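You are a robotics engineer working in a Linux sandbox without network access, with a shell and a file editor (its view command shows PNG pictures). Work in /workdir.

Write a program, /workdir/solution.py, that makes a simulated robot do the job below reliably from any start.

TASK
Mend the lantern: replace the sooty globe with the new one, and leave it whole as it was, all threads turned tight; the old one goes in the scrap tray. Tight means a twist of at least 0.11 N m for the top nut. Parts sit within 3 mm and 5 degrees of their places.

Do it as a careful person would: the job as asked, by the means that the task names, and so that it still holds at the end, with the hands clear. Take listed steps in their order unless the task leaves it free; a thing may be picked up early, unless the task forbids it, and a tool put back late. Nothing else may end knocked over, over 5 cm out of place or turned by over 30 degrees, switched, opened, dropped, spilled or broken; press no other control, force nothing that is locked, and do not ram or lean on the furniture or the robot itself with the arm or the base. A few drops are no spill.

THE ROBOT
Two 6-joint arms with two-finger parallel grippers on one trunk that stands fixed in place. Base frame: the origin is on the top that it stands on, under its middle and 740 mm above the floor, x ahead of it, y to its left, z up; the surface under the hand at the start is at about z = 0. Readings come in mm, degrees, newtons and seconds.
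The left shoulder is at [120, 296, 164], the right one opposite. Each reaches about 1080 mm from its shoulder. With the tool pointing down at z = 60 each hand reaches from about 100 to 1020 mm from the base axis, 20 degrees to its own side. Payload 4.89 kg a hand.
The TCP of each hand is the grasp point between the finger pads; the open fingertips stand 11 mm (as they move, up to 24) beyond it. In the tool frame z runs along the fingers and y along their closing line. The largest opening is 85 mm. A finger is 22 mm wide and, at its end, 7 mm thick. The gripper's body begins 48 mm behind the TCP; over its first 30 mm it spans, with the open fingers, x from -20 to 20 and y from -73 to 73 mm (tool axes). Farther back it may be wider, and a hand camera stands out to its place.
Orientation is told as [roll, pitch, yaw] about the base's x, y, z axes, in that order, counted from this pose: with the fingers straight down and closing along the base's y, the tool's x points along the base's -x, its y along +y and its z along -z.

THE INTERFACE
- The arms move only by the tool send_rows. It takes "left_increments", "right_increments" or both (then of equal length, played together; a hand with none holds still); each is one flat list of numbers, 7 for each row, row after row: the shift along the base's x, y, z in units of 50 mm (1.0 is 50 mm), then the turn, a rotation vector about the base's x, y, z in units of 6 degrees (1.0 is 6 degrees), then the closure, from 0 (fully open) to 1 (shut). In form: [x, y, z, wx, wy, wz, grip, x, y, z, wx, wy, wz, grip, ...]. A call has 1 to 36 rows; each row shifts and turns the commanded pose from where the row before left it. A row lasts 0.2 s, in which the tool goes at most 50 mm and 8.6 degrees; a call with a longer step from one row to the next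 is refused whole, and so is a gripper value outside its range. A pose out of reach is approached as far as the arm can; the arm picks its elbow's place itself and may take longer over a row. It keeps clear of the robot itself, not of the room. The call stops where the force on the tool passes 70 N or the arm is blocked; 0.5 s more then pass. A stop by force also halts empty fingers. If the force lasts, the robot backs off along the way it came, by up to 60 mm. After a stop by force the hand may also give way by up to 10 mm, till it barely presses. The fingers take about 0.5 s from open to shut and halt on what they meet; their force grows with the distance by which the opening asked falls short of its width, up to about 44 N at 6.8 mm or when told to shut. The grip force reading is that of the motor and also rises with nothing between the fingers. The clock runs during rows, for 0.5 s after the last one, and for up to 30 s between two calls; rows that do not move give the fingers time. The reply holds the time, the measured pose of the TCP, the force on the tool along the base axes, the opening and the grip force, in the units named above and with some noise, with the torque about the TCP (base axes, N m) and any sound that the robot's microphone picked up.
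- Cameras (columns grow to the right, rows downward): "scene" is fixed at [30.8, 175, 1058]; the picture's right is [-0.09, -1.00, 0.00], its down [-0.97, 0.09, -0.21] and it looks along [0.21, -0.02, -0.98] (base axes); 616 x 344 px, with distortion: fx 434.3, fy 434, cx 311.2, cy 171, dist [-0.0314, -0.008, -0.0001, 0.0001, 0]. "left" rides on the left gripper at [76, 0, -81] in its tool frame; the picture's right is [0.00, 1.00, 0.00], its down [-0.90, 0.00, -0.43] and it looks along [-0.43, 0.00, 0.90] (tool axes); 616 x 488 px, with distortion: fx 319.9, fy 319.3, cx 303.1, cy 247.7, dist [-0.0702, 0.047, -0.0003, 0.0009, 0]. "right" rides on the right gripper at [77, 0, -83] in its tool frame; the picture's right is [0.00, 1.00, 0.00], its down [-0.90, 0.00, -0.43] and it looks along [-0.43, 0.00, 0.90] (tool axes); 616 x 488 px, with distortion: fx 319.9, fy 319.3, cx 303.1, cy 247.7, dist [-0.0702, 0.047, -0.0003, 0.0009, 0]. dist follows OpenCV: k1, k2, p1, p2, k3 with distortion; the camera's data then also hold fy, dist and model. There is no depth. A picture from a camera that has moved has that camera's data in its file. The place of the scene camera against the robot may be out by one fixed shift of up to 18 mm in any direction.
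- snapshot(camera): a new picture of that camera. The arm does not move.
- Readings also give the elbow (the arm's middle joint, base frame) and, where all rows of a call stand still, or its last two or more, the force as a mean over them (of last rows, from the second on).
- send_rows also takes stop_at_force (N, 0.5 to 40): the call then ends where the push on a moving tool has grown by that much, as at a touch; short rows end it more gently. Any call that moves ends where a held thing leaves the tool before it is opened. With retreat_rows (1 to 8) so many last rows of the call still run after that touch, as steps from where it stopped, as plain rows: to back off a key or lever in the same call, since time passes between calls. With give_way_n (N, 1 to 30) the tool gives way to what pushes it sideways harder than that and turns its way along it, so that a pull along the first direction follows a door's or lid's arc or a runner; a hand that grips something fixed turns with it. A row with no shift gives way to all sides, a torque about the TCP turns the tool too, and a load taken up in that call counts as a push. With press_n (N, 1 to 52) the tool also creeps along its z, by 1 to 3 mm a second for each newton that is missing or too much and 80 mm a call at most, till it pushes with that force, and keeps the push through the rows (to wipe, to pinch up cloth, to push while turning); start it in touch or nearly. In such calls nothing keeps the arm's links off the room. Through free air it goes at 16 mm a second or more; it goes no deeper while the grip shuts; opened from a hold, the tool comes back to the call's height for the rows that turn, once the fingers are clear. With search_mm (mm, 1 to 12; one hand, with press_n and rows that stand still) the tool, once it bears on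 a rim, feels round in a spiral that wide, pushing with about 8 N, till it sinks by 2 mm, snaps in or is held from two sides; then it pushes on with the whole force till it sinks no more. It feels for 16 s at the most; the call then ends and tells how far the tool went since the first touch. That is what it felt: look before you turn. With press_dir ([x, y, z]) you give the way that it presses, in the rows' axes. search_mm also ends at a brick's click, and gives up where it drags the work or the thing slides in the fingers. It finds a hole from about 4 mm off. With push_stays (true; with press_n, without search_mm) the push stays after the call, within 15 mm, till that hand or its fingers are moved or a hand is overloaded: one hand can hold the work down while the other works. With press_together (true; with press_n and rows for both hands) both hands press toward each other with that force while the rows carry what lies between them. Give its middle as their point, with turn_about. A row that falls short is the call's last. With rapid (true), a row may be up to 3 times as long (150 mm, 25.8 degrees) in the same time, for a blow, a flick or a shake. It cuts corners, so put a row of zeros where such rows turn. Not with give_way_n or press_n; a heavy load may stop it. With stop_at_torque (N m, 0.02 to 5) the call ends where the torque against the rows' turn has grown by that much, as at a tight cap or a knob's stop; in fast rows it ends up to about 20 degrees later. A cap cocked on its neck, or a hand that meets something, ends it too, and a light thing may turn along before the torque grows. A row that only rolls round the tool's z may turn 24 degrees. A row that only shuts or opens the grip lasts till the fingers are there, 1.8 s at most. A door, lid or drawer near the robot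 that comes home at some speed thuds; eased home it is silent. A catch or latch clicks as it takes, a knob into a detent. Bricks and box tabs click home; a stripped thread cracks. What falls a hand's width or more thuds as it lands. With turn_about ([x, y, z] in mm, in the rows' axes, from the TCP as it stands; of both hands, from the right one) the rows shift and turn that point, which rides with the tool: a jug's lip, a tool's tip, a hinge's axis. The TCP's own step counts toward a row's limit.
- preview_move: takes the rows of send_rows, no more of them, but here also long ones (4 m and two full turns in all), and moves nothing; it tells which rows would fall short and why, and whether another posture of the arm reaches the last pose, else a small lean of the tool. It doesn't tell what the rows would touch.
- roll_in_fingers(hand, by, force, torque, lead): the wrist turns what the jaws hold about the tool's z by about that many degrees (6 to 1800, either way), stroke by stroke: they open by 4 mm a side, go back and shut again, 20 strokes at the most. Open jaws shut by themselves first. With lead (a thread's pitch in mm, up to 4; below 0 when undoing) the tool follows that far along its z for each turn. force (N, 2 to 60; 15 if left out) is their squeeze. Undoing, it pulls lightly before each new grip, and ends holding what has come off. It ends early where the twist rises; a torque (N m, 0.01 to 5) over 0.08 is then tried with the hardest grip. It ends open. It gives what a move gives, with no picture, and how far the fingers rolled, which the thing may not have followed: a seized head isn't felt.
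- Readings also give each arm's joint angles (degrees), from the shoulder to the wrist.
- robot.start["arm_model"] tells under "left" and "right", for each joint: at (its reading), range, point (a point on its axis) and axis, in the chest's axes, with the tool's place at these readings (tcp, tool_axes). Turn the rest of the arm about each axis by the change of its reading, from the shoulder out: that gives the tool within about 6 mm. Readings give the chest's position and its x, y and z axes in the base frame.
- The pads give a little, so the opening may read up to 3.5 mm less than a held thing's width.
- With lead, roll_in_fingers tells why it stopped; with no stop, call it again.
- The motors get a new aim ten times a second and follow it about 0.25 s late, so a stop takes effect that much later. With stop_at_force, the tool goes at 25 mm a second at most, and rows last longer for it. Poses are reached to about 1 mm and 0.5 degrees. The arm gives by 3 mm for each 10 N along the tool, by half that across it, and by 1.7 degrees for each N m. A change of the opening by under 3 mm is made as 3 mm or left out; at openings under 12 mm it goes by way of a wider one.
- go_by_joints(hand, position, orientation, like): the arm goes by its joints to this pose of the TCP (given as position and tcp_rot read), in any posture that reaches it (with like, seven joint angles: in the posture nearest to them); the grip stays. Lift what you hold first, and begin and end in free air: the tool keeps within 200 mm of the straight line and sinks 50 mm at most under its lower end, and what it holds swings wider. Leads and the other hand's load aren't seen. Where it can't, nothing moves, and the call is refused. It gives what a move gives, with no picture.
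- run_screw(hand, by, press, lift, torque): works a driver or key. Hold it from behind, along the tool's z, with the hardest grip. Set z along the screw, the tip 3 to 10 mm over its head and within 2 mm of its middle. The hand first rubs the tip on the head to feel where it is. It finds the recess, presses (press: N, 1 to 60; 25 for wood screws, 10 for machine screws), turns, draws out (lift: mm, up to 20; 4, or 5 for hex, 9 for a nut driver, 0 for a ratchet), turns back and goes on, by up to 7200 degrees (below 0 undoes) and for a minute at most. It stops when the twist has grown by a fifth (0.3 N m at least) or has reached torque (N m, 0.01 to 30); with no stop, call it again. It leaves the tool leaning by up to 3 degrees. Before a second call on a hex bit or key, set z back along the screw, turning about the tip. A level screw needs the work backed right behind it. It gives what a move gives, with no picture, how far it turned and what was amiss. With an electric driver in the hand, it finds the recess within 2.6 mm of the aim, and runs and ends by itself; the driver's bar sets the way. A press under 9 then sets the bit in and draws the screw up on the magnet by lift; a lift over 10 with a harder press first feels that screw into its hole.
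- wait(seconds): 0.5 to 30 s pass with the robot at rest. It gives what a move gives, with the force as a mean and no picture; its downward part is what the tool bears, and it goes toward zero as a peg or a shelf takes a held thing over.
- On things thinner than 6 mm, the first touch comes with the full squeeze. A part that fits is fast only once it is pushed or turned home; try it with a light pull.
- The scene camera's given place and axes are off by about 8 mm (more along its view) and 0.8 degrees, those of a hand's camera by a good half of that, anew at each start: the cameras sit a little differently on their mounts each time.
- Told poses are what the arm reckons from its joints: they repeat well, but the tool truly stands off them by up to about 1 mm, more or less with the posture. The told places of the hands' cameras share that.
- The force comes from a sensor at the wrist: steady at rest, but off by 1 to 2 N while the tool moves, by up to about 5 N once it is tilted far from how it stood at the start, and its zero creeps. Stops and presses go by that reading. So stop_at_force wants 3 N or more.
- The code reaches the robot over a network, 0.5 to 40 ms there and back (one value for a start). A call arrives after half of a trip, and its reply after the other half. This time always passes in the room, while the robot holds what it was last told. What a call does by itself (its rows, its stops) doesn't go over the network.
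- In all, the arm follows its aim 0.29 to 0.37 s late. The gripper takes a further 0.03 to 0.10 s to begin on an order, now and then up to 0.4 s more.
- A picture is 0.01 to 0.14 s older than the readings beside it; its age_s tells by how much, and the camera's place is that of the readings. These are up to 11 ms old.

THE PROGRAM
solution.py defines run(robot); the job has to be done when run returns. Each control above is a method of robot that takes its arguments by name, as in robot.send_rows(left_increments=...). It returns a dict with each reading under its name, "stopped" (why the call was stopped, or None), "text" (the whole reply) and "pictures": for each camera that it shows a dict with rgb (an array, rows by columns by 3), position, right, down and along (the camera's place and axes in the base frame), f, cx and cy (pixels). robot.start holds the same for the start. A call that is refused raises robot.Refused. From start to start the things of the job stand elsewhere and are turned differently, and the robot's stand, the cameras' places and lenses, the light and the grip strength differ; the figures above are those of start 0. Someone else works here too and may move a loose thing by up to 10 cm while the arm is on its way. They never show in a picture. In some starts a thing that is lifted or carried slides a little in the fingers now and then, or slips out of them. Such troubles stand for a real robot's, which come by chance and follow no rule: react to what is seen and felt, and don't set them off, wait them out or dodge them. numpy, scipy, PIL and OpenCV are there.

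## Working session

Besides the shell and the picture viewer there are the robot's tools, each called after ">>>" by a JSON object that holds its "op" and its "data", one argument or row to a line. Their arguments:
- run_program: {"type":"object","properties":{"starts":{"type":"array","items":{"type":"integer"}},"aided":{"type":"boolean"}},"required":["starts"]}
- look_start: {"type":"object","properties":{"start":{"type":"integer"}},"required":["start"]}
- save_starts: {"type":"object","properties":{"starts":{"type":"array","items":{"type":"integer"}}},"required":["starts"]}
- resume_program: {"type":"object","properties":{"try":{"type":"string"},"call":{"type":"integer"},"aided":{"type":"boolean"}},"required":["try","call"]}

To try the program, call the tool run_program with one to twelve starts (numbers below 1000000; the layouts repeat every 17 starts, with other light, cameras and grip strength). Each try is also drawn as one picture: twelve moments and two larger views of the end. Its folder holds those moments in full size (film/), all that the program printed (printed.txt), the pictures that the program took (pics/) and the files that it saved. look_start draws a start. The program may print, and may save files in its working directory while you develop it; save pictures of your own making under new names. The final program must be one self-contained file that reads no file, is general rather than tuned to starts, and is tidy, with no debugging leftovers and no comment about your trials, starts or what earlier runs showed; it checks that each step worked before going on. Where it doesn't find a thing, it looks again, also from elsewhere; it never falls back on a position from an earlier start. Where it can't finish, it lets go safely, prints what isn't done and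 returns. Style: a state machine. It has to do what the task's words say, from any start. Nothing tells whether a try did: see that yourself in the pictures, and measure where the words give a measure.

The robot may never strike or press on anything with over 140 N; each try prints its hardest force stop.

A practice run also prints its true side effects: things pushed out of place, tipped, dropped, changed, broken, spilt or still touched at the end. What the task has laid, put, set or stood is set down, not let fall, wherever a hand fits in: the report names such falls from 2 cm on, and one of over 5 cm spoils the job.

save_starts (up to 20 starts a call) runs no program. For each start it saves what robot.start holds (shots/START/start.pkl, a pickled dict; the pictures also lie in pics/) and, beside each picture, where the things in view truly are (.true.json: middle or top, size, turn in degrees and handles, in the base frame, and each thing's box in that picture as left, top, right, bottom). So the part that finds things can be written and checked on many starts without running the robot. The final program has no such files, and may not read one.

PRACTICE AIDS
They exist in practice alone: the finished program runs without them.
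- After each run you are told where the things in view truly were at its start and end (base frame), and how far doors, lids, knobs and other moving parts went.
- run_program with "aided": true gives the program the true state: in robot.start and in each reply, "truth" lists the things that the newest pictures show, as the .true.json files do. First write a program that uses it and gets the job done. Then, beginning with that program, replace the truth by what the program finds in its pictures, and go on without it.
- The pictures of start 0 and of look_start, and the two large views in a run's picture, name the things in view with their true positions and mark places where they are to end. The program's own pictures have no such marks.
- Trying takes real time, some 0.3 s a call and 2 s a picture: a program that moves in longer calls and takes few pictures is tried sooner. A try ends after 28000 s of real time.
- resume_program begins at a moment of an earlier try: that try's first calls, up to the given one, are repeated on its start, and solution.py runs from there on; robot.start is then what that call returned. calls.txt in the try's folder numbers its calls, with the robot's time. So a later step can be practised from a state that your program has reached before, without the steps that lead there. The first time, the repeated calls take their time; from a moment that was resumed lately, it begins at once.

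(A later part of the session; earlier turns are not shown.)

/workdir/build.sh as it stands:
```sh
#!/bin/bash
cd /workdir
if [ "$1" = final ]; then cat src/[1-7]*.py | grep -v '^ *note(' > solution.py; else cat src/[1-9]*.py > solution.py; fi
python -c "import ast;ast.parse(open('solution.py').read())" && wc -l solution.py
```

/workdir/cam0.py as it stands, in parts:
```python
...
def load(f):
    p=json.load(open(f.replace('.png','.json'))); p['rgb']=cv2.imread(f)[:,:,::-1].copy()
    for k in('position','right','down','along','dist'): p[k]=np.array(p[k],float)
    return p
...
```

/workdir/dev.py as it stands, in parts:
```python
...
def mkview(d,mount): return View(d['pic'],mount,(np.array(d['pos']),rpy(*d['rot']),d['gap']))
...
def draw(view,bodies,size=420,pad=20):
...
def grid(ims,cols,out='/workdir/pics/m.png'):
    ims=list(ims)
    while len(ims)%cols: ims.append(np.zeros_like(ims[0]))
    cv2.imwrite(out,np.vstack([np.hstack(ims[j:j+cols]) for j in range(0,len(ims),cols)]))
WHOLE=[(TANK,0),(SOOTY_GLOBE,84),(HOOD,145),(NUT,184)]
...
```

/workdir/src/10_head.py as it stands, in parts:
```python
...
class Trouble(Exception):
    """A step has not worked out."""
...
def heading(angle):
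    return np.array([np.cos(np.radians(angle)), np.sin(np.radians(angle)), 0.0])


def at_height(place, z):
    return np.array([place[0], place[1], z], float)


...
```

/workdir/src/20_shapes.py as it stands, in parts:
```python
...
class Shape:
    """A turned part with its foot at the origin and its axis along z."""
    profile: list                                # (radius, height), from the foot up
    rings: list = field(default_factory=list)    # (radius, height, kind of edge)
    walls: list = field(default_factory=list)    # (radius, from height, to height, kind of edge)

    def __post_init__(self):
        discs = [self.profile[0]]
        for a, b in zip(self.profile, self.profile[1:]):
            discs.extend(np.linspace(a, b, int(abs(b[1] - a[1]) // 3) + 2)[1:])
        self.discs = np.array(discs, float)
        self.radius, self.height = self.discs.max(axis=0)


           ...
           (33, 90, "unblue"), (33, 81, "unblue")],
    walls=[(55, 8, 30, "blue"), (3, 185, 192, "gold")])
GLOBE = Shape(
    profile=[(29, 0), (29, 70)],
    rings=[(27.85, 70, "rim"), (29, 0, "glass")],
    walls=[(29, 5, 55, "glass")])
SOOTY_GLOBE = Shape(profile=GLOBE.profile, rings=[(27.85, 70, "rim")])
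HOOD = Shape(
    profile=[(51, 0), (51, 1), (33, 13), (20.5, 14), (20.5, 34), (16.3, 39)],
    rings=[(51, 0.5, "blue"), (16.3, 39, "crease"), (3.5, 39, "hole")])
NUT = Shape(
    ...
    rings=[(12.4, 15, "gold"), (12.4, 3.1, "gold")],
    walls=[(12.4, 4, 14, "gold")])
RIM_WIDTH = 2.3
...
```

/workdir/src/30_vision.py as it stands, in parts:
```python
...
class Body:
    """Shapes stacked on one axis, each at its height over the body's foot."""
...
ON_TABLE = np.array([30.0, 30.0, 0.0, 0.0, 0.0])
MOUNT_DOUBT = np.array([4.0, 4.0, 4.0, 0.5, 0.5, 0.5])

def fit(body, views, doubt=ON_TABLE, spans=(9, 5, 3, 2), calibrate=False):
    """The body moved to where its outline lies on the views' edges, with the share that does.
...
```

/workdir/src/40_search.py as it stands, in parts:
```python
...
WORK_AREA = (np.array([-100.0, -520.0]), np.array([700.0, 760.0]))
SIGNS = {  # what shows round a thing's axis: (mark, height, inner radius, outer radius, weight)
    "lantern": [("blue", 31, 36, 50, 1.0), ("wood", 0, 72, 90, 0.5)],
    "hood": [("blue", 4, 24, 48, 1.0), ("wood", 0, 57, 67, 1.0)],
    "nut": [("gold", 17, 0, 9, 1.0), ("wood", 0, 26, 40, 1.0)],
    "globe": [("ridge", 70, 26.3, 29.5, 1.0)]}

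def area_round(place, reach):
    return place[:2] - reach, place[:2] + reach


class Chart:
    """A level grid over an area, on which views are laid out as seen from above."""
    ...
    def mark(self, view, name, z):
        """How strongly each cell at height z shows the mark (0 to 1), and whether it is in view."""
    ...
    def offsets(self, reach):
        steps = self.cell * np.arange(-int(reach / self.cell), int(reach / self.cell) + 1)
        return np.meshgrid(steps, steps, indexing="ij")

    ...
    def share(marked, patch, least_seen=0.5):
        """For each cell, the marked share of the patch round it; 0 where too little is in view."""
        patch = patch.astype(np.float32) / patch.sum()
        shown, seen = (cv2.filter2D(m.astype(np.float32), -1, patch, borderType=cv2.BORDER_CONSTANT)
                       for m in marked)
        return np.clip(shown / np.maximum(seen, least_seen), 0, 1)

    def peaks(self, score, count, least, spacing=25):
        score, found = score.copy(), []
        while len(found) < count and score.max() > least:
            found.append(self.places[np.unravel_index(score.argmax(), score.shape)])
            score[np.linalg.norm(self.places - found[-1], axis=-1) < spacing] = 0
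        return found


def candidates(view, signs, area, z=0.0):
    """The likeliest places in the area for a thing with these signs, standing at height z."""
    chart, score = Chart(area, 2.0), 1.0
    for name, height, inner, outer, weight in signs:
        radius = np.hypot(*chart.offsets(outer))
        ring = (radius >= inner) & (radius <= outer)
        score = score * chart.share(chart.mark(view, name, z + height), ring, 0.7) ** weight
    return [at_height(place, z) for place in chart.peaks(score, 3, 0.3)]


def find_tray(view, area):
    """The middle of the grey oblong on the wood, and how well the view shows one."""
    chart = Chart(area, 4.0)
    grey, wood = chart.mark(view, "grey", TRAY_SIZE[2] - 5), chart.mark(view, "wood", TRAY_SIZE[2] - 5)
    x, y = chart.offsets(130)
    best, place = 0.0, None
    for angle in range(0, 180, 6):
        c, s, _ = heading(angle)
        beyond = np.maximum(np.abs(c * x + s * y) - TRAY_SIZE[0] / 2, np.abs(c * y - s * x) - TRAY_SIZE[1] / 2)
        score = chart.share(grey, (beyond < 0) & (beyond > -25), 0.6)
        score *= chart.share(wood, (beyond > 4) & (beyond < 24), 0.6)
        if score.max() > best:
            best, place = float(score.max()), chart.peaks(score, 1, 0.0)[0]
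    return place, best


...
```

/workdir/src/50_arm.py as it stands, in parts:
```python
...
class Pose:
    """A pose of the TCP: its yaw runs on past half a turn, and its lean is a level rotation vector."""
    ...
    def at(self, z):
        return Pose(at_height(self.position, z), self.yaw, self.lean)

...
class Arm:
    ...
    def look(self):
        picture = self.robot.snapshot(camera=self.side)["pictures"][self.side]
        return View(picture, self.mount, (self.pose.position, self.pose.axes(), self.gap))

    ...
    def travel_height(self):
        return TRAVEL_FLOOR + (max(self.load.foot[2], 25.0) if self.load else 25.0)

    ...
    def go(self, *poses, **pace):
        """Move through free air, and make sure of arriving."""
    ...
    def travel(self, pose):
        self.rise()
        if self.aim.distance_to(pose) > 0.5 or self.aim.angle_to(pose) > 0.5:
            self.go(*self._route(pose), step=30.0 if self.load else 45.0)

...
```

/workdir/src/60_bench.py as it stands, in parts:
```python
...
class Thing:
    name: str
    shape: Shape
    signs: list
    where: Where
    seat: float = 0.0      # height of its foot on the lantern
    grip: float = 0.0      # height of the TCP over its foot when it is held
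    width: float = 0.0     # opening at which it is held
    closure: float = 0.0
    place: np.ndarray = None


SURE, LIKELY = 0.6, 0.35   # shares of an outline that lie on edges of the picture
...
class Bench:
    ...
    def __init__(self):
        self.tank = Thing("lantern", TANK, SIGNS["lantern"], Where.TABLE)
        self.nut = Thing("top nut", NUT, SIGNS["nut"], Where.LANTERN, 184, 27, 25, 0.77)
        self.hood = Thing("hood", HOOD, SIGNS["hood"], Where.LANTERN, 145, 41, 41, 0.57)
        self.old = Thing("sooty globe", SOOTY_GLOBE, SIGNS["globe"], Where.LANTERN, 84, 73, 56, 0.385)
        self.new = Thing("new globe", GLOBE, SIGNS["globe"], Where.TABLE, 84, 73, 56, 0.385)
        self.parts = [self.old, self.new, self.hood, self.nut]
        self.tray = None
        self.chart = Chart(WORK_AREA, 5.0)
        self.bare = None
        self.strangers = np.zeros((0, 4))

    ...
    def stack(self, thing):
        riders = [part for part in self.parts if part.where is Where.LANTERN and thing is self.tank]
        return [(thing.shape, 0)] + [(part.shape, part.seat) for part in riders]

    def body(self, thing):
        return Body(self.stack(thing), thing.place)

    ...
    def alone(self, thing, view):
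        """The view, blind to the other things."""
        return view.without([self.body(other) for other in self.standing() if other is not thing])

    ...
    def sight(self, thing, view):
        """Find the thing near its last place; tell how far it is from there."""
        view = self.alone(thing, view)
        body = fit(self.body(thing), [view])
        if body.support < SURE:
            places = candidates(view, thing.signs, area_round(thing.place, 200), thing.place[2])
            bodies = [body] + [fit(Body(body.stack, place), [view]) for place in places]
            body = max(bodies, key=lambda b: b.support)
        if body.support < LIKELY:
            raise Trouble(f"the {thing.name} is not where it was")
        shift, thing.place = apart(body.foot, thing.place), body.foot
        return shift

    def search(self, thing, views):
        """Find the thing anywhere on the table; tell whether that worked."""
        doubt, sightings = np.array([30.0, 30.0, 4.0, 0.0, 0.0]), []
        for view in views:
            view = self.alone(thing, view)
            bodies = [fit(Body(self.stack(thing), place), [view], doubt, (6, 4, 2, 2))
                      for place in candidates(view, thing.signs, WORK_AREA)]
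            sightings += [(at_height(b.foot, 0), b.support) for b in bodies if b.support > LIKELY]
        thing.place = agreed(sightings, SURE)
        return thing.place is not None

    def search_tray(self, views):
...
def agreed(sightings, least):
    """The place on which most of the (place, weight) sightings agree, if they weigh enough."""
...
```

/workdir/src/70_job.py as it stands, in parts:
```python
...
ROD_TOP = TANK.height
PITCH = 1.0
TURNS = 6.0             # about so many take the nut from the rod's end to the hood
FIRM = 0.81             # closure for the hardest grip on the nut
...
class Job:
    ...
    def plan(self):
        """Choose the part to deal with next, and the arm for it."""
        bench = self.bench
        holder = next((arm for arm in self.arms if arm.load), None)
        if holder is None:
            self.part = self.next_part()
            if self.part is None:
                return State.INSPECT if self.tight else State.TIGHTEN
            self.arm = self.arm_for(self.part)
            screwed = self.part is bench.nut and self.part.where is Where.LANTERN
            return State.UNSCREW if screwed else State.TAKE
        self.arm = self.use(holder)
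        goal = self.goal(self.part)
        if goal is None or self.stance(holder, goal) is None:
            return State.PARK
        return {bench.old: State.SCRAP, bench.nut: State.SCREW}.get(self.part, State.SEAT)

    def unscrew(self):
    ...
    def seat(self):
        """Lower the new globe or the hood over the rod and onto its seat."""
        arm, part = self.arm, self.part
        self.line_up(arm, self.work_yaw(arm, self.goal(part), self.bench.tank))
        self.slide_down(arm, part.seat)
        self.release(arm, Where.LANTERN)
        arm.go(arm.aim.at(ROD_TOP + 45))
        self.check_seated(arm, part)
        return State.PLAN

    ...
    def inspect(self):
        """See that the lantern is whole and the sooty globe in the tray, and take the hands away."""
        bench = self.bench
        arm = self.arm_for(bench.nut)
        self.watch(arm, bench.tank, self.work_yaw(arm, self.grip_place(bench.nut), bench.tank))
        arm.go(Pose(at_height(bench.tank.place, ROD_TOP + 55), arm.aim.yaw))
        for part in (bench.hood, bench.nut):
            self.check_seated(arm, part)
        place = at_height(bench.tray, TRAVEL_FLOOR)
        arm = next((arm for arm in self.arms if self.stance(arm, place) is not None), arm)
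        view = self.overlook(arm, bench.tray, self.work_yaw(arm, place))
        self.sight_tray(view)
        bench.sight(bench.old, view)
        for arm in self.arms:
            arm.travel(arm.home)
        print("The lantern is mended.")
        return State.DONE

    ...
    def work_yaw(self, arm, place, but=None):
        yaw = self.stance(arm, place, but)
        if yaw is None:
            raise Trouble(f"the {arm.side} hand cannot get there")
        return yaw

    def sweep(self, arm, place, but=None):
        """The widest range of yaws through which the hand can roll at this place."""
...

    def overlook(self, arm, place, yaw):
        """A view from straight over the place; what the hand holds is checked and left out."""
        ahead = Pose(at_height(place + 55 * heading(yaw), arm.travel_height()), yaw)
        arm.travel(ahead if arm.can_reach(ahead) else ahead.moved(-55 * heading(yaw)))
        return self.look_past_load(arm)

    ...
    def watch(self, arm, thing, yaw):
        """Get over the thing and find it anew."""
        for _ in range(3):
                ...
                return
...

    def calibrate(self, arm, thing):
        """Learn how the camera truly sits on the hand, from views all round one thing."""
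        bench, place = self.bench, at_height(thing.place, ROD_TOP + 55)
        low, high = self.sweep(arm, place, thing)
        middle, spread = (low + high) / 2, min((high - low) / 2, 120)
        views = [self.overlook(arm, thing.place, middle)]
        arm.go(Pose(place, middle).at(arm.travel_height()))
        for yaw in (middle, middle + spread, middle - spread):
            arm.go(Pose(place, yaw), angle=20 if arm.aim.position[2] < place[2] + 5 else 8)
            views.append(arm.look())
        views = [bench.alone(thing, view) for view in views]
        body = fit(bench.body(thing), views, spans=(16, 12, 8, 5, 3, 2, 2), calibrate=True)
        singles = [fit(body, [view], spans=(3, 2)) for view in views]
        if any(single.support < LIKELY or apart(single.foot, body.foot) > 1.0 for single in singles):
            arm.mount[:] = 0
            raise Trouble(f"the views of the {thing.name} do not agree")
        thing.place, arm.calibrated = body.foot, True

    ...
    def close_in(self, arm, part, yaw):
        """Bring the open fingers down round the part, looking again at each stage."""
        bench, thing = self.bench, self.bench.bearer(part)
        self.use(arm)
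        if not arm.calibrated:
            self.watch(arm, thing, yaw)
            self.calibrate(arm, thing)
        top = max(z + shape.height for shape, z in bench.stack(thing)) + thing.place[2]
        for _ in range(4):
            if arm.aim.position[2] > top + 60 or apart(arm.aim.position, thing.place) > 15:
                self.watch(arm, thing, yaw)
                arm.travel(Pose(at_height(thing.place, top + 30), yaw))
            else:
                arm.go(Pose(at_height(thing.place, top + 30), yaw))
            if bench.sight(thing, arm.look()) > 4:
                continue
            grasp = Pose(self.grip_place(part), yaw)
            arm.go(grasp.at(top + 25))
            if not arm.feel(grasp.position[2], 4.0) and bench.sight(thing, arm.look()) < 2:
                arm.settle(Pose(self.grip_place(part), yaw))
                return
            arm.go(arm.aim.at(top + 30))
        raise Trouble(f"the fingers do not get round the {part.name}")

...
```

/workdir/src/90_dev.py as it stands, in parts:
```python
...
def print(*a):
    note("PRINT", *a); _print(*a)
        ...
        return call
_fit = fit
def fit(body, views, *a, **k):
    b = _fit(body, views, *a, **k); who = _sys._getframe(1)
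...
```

```bash
cd /workdir && cat >> dev.py <<'EOF'
import os,re
class Try:
    """snapshots of a try, by call number"""
    def __init__(s,name):
        s.dir=glob.glob(f'/workdir/runs/{name}*')[0]; s.log=pickle.load(open(s.dir+'/log.pkl','rb'))
        files=sorted([f for f in glob.glob(s.dir+'/pics/*.png') if not os.path.basename(f).startswith('000')],key=lambda f:int(os.path.basename(f).split('_')[0]))
        s.snaps={}; last=dict(s.log[0][2]); i=0
        s.who={int(l.split()[0]):l.split()[1] for l in open(s.dir+'/log.txt') if ' SNAP ' in l}
        for n,(name,k,r) in enumerate(s.log):
            if isinstance(r,str): continue
            if name=='snapshot':
                c=k['camera']
                if i<len(files):
                    assert c in files[i],(n,files[i])
                    s.snaps[n]=dict(file=files[i],cam=c,pic=r['pictures'][c],truth=r.get('truth'),pos=last[c+'_position'],rot=last[c+'_tcp_rot'],gap=last[c+'_finger_gap'])
                i+=1
            elif name!='preview_move': last.update(r)
    def d(s,n):
        d=s.snaps[n]
        if 'rgb' not in d['pic']: d['pic']['rgb']=cv2.imread(d['file'])[:,:,::-1].copy()
        return d
    def view(s,n,mount=None): return mkview(s.d(n),np.zeros(6) if mount is None else mount)
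    def rgb(s,n,scale=1.0): return cv2.resize(s.d(n)['pic']['rgb'][::-1,::-1,::-1].copy(),None,fx=scale,fy=scale,interpolation=cv2.INTER_AREA)
EOF
python - <<'EOF'
p='/workdir/src/60_bench.py'; s=open(p).read()
s=s.replace('''        doubt, sightings = np.array([30.0, 30.0, 4.0, 0.0, 0.0]), []
        for view in views:
            view = self.alone(thing, view)
            bodies = [fit(Body(self.stack(thing), place), [view], doubt, (6, 4, 2, 2))
                      for place in candidates(view, thing.signs, WORK_AREA)]
            sightings += [(at_height(b.foot, 0), b.support) for b in bodies if b.support > LIKELY]
        thing.place = agreed(sightings, SURE)
        return thing.place is not None
''','''        doubt, sightings = np.array([30.0, 30.0, 6.0, 0.0, 0.0]), []
        for view in views:
            view = self.alone(thing, view)
            bodies = [fit(Body(self.stack(thing), place), [view], doubt, (9, 6, 4, 3, 2, 2))
                      for place in candidates(view, thing.signs, WORK_AREA)]
            best = max(bodies, key=lambda body: body.support, default=None)
            if best and best.support > LIKELY:
                sightings.append((at_height(best.foot, 0), best.support))
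        thing.place = agreed(sightings, SURE)
        return thing.place is not None
''')
open(p,'w').write(s)
p='/workdir/src/30_vision.py'; s=open(p).read()
s=s.replace("MOUNT_DOUBT = np.array([4.0, 4.0, 4.0, 0.5, 0.5, 0.5])","MOUNT_DOUBT = np.array([4.0, 4.0, 10.0, 0.5, 0.5, 0.5])")
open(p,'w').write(s)
EOF
cat > t5.py <<'EOF'
from dev import *
T=Try('013'); c=np.array([203,116,0.])
m=np.zeros(6); v=T.view(21,m)
for p in candidates(v,SIGNS['lantern'],WORK_AREA):
    b=fit(Body(WHOLE,p),[v],np.array([30,30,6,0,0.]),(9,6,4,3,2,2)); print(p,b.foot,b.support)
b=fit(Body(WHOLE,c+[3,3,0]),[v],spans=(12,9,6,4,3,2),calibrate=True); print(b.foot,b.support,m)
vs=[T.view(n,m) for n in (8,11,21)]
b=fit(Body(WHOLE,c+[3,3,0]),vs,spans=(12,9,6,4,3,2),calibrate=True); print(b.foot,b.support,m)
grid([draw(x,[b]) for x in vs],3)
EOF
python t5.py
```

```text
[182. 110.   0.] [183.95 112.07  16.31] 0.10416666666666667
[190. 134.   0.] [190.04 131.8    6.  ] 0.08854166666666667
[-10. -14.   0.] [ -9.63 -11.45 -12.71] 0.18141592920353983
[201.96 111.65   0.  ] 0.8756476683937824 [ -0.14   1.46 -19.41  -0.48   0.18   0.09]
[203.83 116.79   0.  ] 0.7154046997389034 [ -6.32   1.1  -17.64  -0.19   0.34   0.24]
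```

View /workdir/pics/m.png

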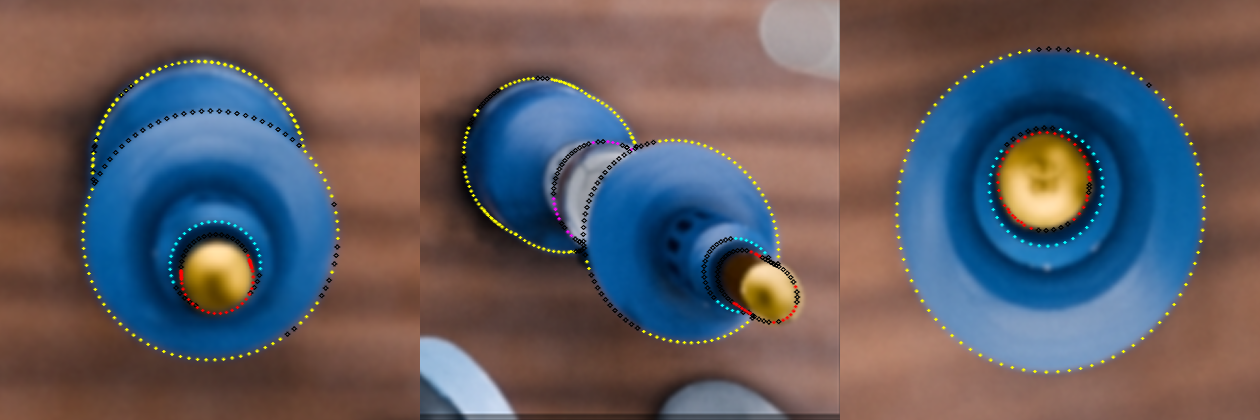

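```bash
cd /workdir && python - <<'EOF'
import re
def sub(p,*pairs):
    s=open(p).read()
    for a,b in zip(pairs[::2],pairs[1::2]):
        assert s.count(a)>=1,(p,a)
        s=s.replace(a,b)
    open(p,'w').write(s)
open('/workdir/ed.py','w').write('''def sub(p,*pairs):
    p='/workdir/src/'+p; s=open(p).read()
    for a,b in zip(pairs[::2],pairs[1::2]):
        assert s.count(a)==1,(p,s.count(a),a)
        s=s.replace(a,b)
    open(p,'w').write(s)
''')
sub('src/20_shapes.py',
'''    walls: list = field(default_factory=list)    # (radius, from height, to height, kind of edge)
''','''    walls: list = field(default_factory=list)    # (radius, from height, to height, kind of edge)
    signs: list = field(default_factory=list)    # (mark, height, inner radius, outer radius, weight)
''',
'''(3, 185, 192, "gold")])''','''(3, 185, 192, "gold")],
    signs=[("blue", 31, 36, 50, 1.0), ("wood", 0, 68, 80, 0.7)])''',
'''walls=[(29, 5, 55, "glass")])''','''walls=[(29, 5, 55, "glass")],
    signs=[("ridge", 70, 26.3, 29.5, 1.0)])''',
'''rings=[(27.85, 70, "rim")])''','''rings=[(27.85, 70, "rim")], signs=GLOBE.signs)''',
'''(3.5, 39, "hole")])''','''(3.5, 39, "hole")],
    signs=[("blue", 4, 24, 48, 1.0), ("wood", 0, 57, 67, 0.7)])''',
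'''walls=[(12.4, 4, 14, "gold")])''','''walls=[(12.4, 4, 14, "gold")],
    signs=[("gold", 17, 0, 9, 1.0), ("wood", 0, 26, 40, 1.0)])''')
s=open('src/40_search.py').read()
s=s[:s.index('SIGNS = {')]+'\n'+s[s.index('\ndef area_round'):]
a=s.index('def candidates'); b=s.index('def find_tray')
s=s[:a]+'''def candidates(view, stack, area, z=0.0):
    """The likeliest places in the area for these stacked shapes, standing at height z."""
    chart, places = Chart(area, 2.0), []
    for shape, level in stack:
        score = 1.0
        for name, height, inner, outer, weight in shape.signs:
            radius = np.hypot(*chart.offsets(outer))
            ring = (radius >= inner) & (radius <= outer)
            score = score * chart.share(chart.mark(view, name, z + level + height), ring, 0.7) ** weight
        places += [at_height(place, z) for place in chart.peaks(score, 3, 0.3)]
    return places


'''+s[b:]
open('src/40_search.py','w').write(s)
sub('src/60_bench.py','    signs: list\n','',' SIGNS["lantern"],','',' SIGNS["nut"],','',' SIGNS["hood"],','',' SIGNS["globe"],','',
'candidates(view, thing.signs, area_round','candidates(view, body.stack, area_round','candidates(view, thing.signs, WORK','candidates(view, self.stack(thing), WORK')
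sub('src/70_job.py',
'''        bench, place = self.bench, at_height(thing.place, ROD_TOP + 55)
        low, high = self.sweep(arm, place, thing)
        middle, spread = (low + high) / 2, min((high - low) / 2, 120)
        views = [self.overlook(arm, thing.place, middle)]
        arm.go(Pose(place, middle).at(arm.travel_height()))
        for yaw in (middle, middle + spread, middle - spread):
            arm.go(Pose(place, yaw), angle=20 if arm.aim.position[2] < place[2] + 5 else 8)
            views.append(arm.look())
        views = [bench.alone(thing, view) for view in views]
        body = fit(bench.body(thing), views, spans=(16, 12, 8, 5, 3, 2, 2), calibrate=True)
''','''        bench = self.bench
        views = [self.overlook(arm, thing.place, self.work_yaw(arm, at_height(thing.place, HOVER), thing), 400)]
        if not bench.search(thing, views):
            raise Trouble(f"the {thing.name} is not where it was")
        place = at_height(thing.place, HOVER)
        low, high = self.sweep(arm, place, thing)
        middle, spread = (low + high) / 2, min((high - low) / 2, 120)
        arm.travel(Pose(place, middle))
        for yaw in (middle, middle + spread, middle - spread):
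            arm.go(Pose(place, yaw), angle=22)
            views.append(arm.look())
        views = [bench.alone(thing, view) for view in views]
        body = fit(bench.body(thing), views[:1], spans=(12, 9, 6, 4, 2), calibrate=True)
        body = fit(body, views, spans=(20, 15, 12, 8, 5, 3, 2, 2), calibrate=True)
''',
'''            self.watch(arm, thing, yaw)
            self.calibrate(arm, thing)''','''            self.calibrate(arm, thing)''',
'''    def overlook(self, arm, place, yaw):''','''    def overlook(self, arm, place, yaw, z=0.0):''',
'''at_height(place + 55 * heading(yaw), arm.travel_height()), yaw)''','''at_height(place + 55 * heading(yaw), max(z, arm.travel_height())), yaw)''',
'ROD_TOP + 45','HOVER','ROD_TOP + 55','HOVER',
'PITCH = 1.0\n','HOVER = 245.0          # height of the TCP at which the open hand clears the lantern\nPITCH = 1.0\n')
sub('src/90_dev.py','_fit = fit\n','MOST_TROUBLES = 3\n_fit = fit\n')
EOF
grep -n "calibrate" src/30_vision.py; ./build.sh
```

```text
215:def fit(body, views, doubt=ON_TABLE, spans=(9, 5, 3, 2), calibrate=False):
218:    doubt tells how far its foot (x, y, z) and lean may be off.  With calibrate, the mount that
221:    doubt = np.concatenate([doubt, MOUNT_DOUBT if calibrate else np.zeros(6)])
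224:    change[5:] = views[0].mount if calibrate else 0
239:            mount = x[5:] if calibrate else None
253:        if calibrate:
1349 solution.py
```

>>> {"op": "run_program", "data": {
  "starts": [0],
  "aided": true
}}

```text
start 0: the program ran to its end; ended at 666 s after 459 calls; force stops 0; side effects: none; picture: runs/014_start0/film.png
truly, at the start (base frame, mm): lantern tank middle [203.0, 116.0, 97.0], turned -94.0 degrees; new globe middle [294.0, -84.0, 35.0], turned -116.0 degrees; lantern hood middle [203.0, 116.0, 165.0], turned -94.0 degrees; top nut middle [203.0, 116.0, 194.0], turned -94.0 degrees; scrap tray top [280.0, 450.0, 4.0], turned -90.0 degrees; lantern leaflet middle [562.0, 295.0, 133.0], turned -74.0 degrees; scrap tray middle [280.0, 450.0, 13.0], turned -90.0 degrees
truly, at the end (base frame, mm): lantern tank middle [207.0, 115.0, 97.0], turned -89.0 degrees; new globe middle [236.0, -71.0, 35.0], turned -116.0 degrees; lantern hood middle [360.0, 225.0, 20.0], turned -56.0 degrees; top nut middle [389.0, 74.0, 10.0], turned 0.0 degrees; sooty globe middle [277.0, 450.0, 39.0], turned -33.0 degrees; scrap tray top [280.0, 450.0, 4.0], turned -90.0 degrees; lantern leaflet middle [562.0, 295.0, 133.0], turned -74.0 degrees; scrap tray middle [280.0, 450.0, 13.0], turned -90.0 degrees
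seat: the new globe does not go down to its seat
seat: the new globe does not go down to its seat
seat: the new globe does not go down to its seat
seat: the new globe does not go down to its seat
Not done: the new globe is not in its place; the hood is not in its place; the top nut is not in its place; the top nut is not known to be tight.
460 calls 1035 s
```

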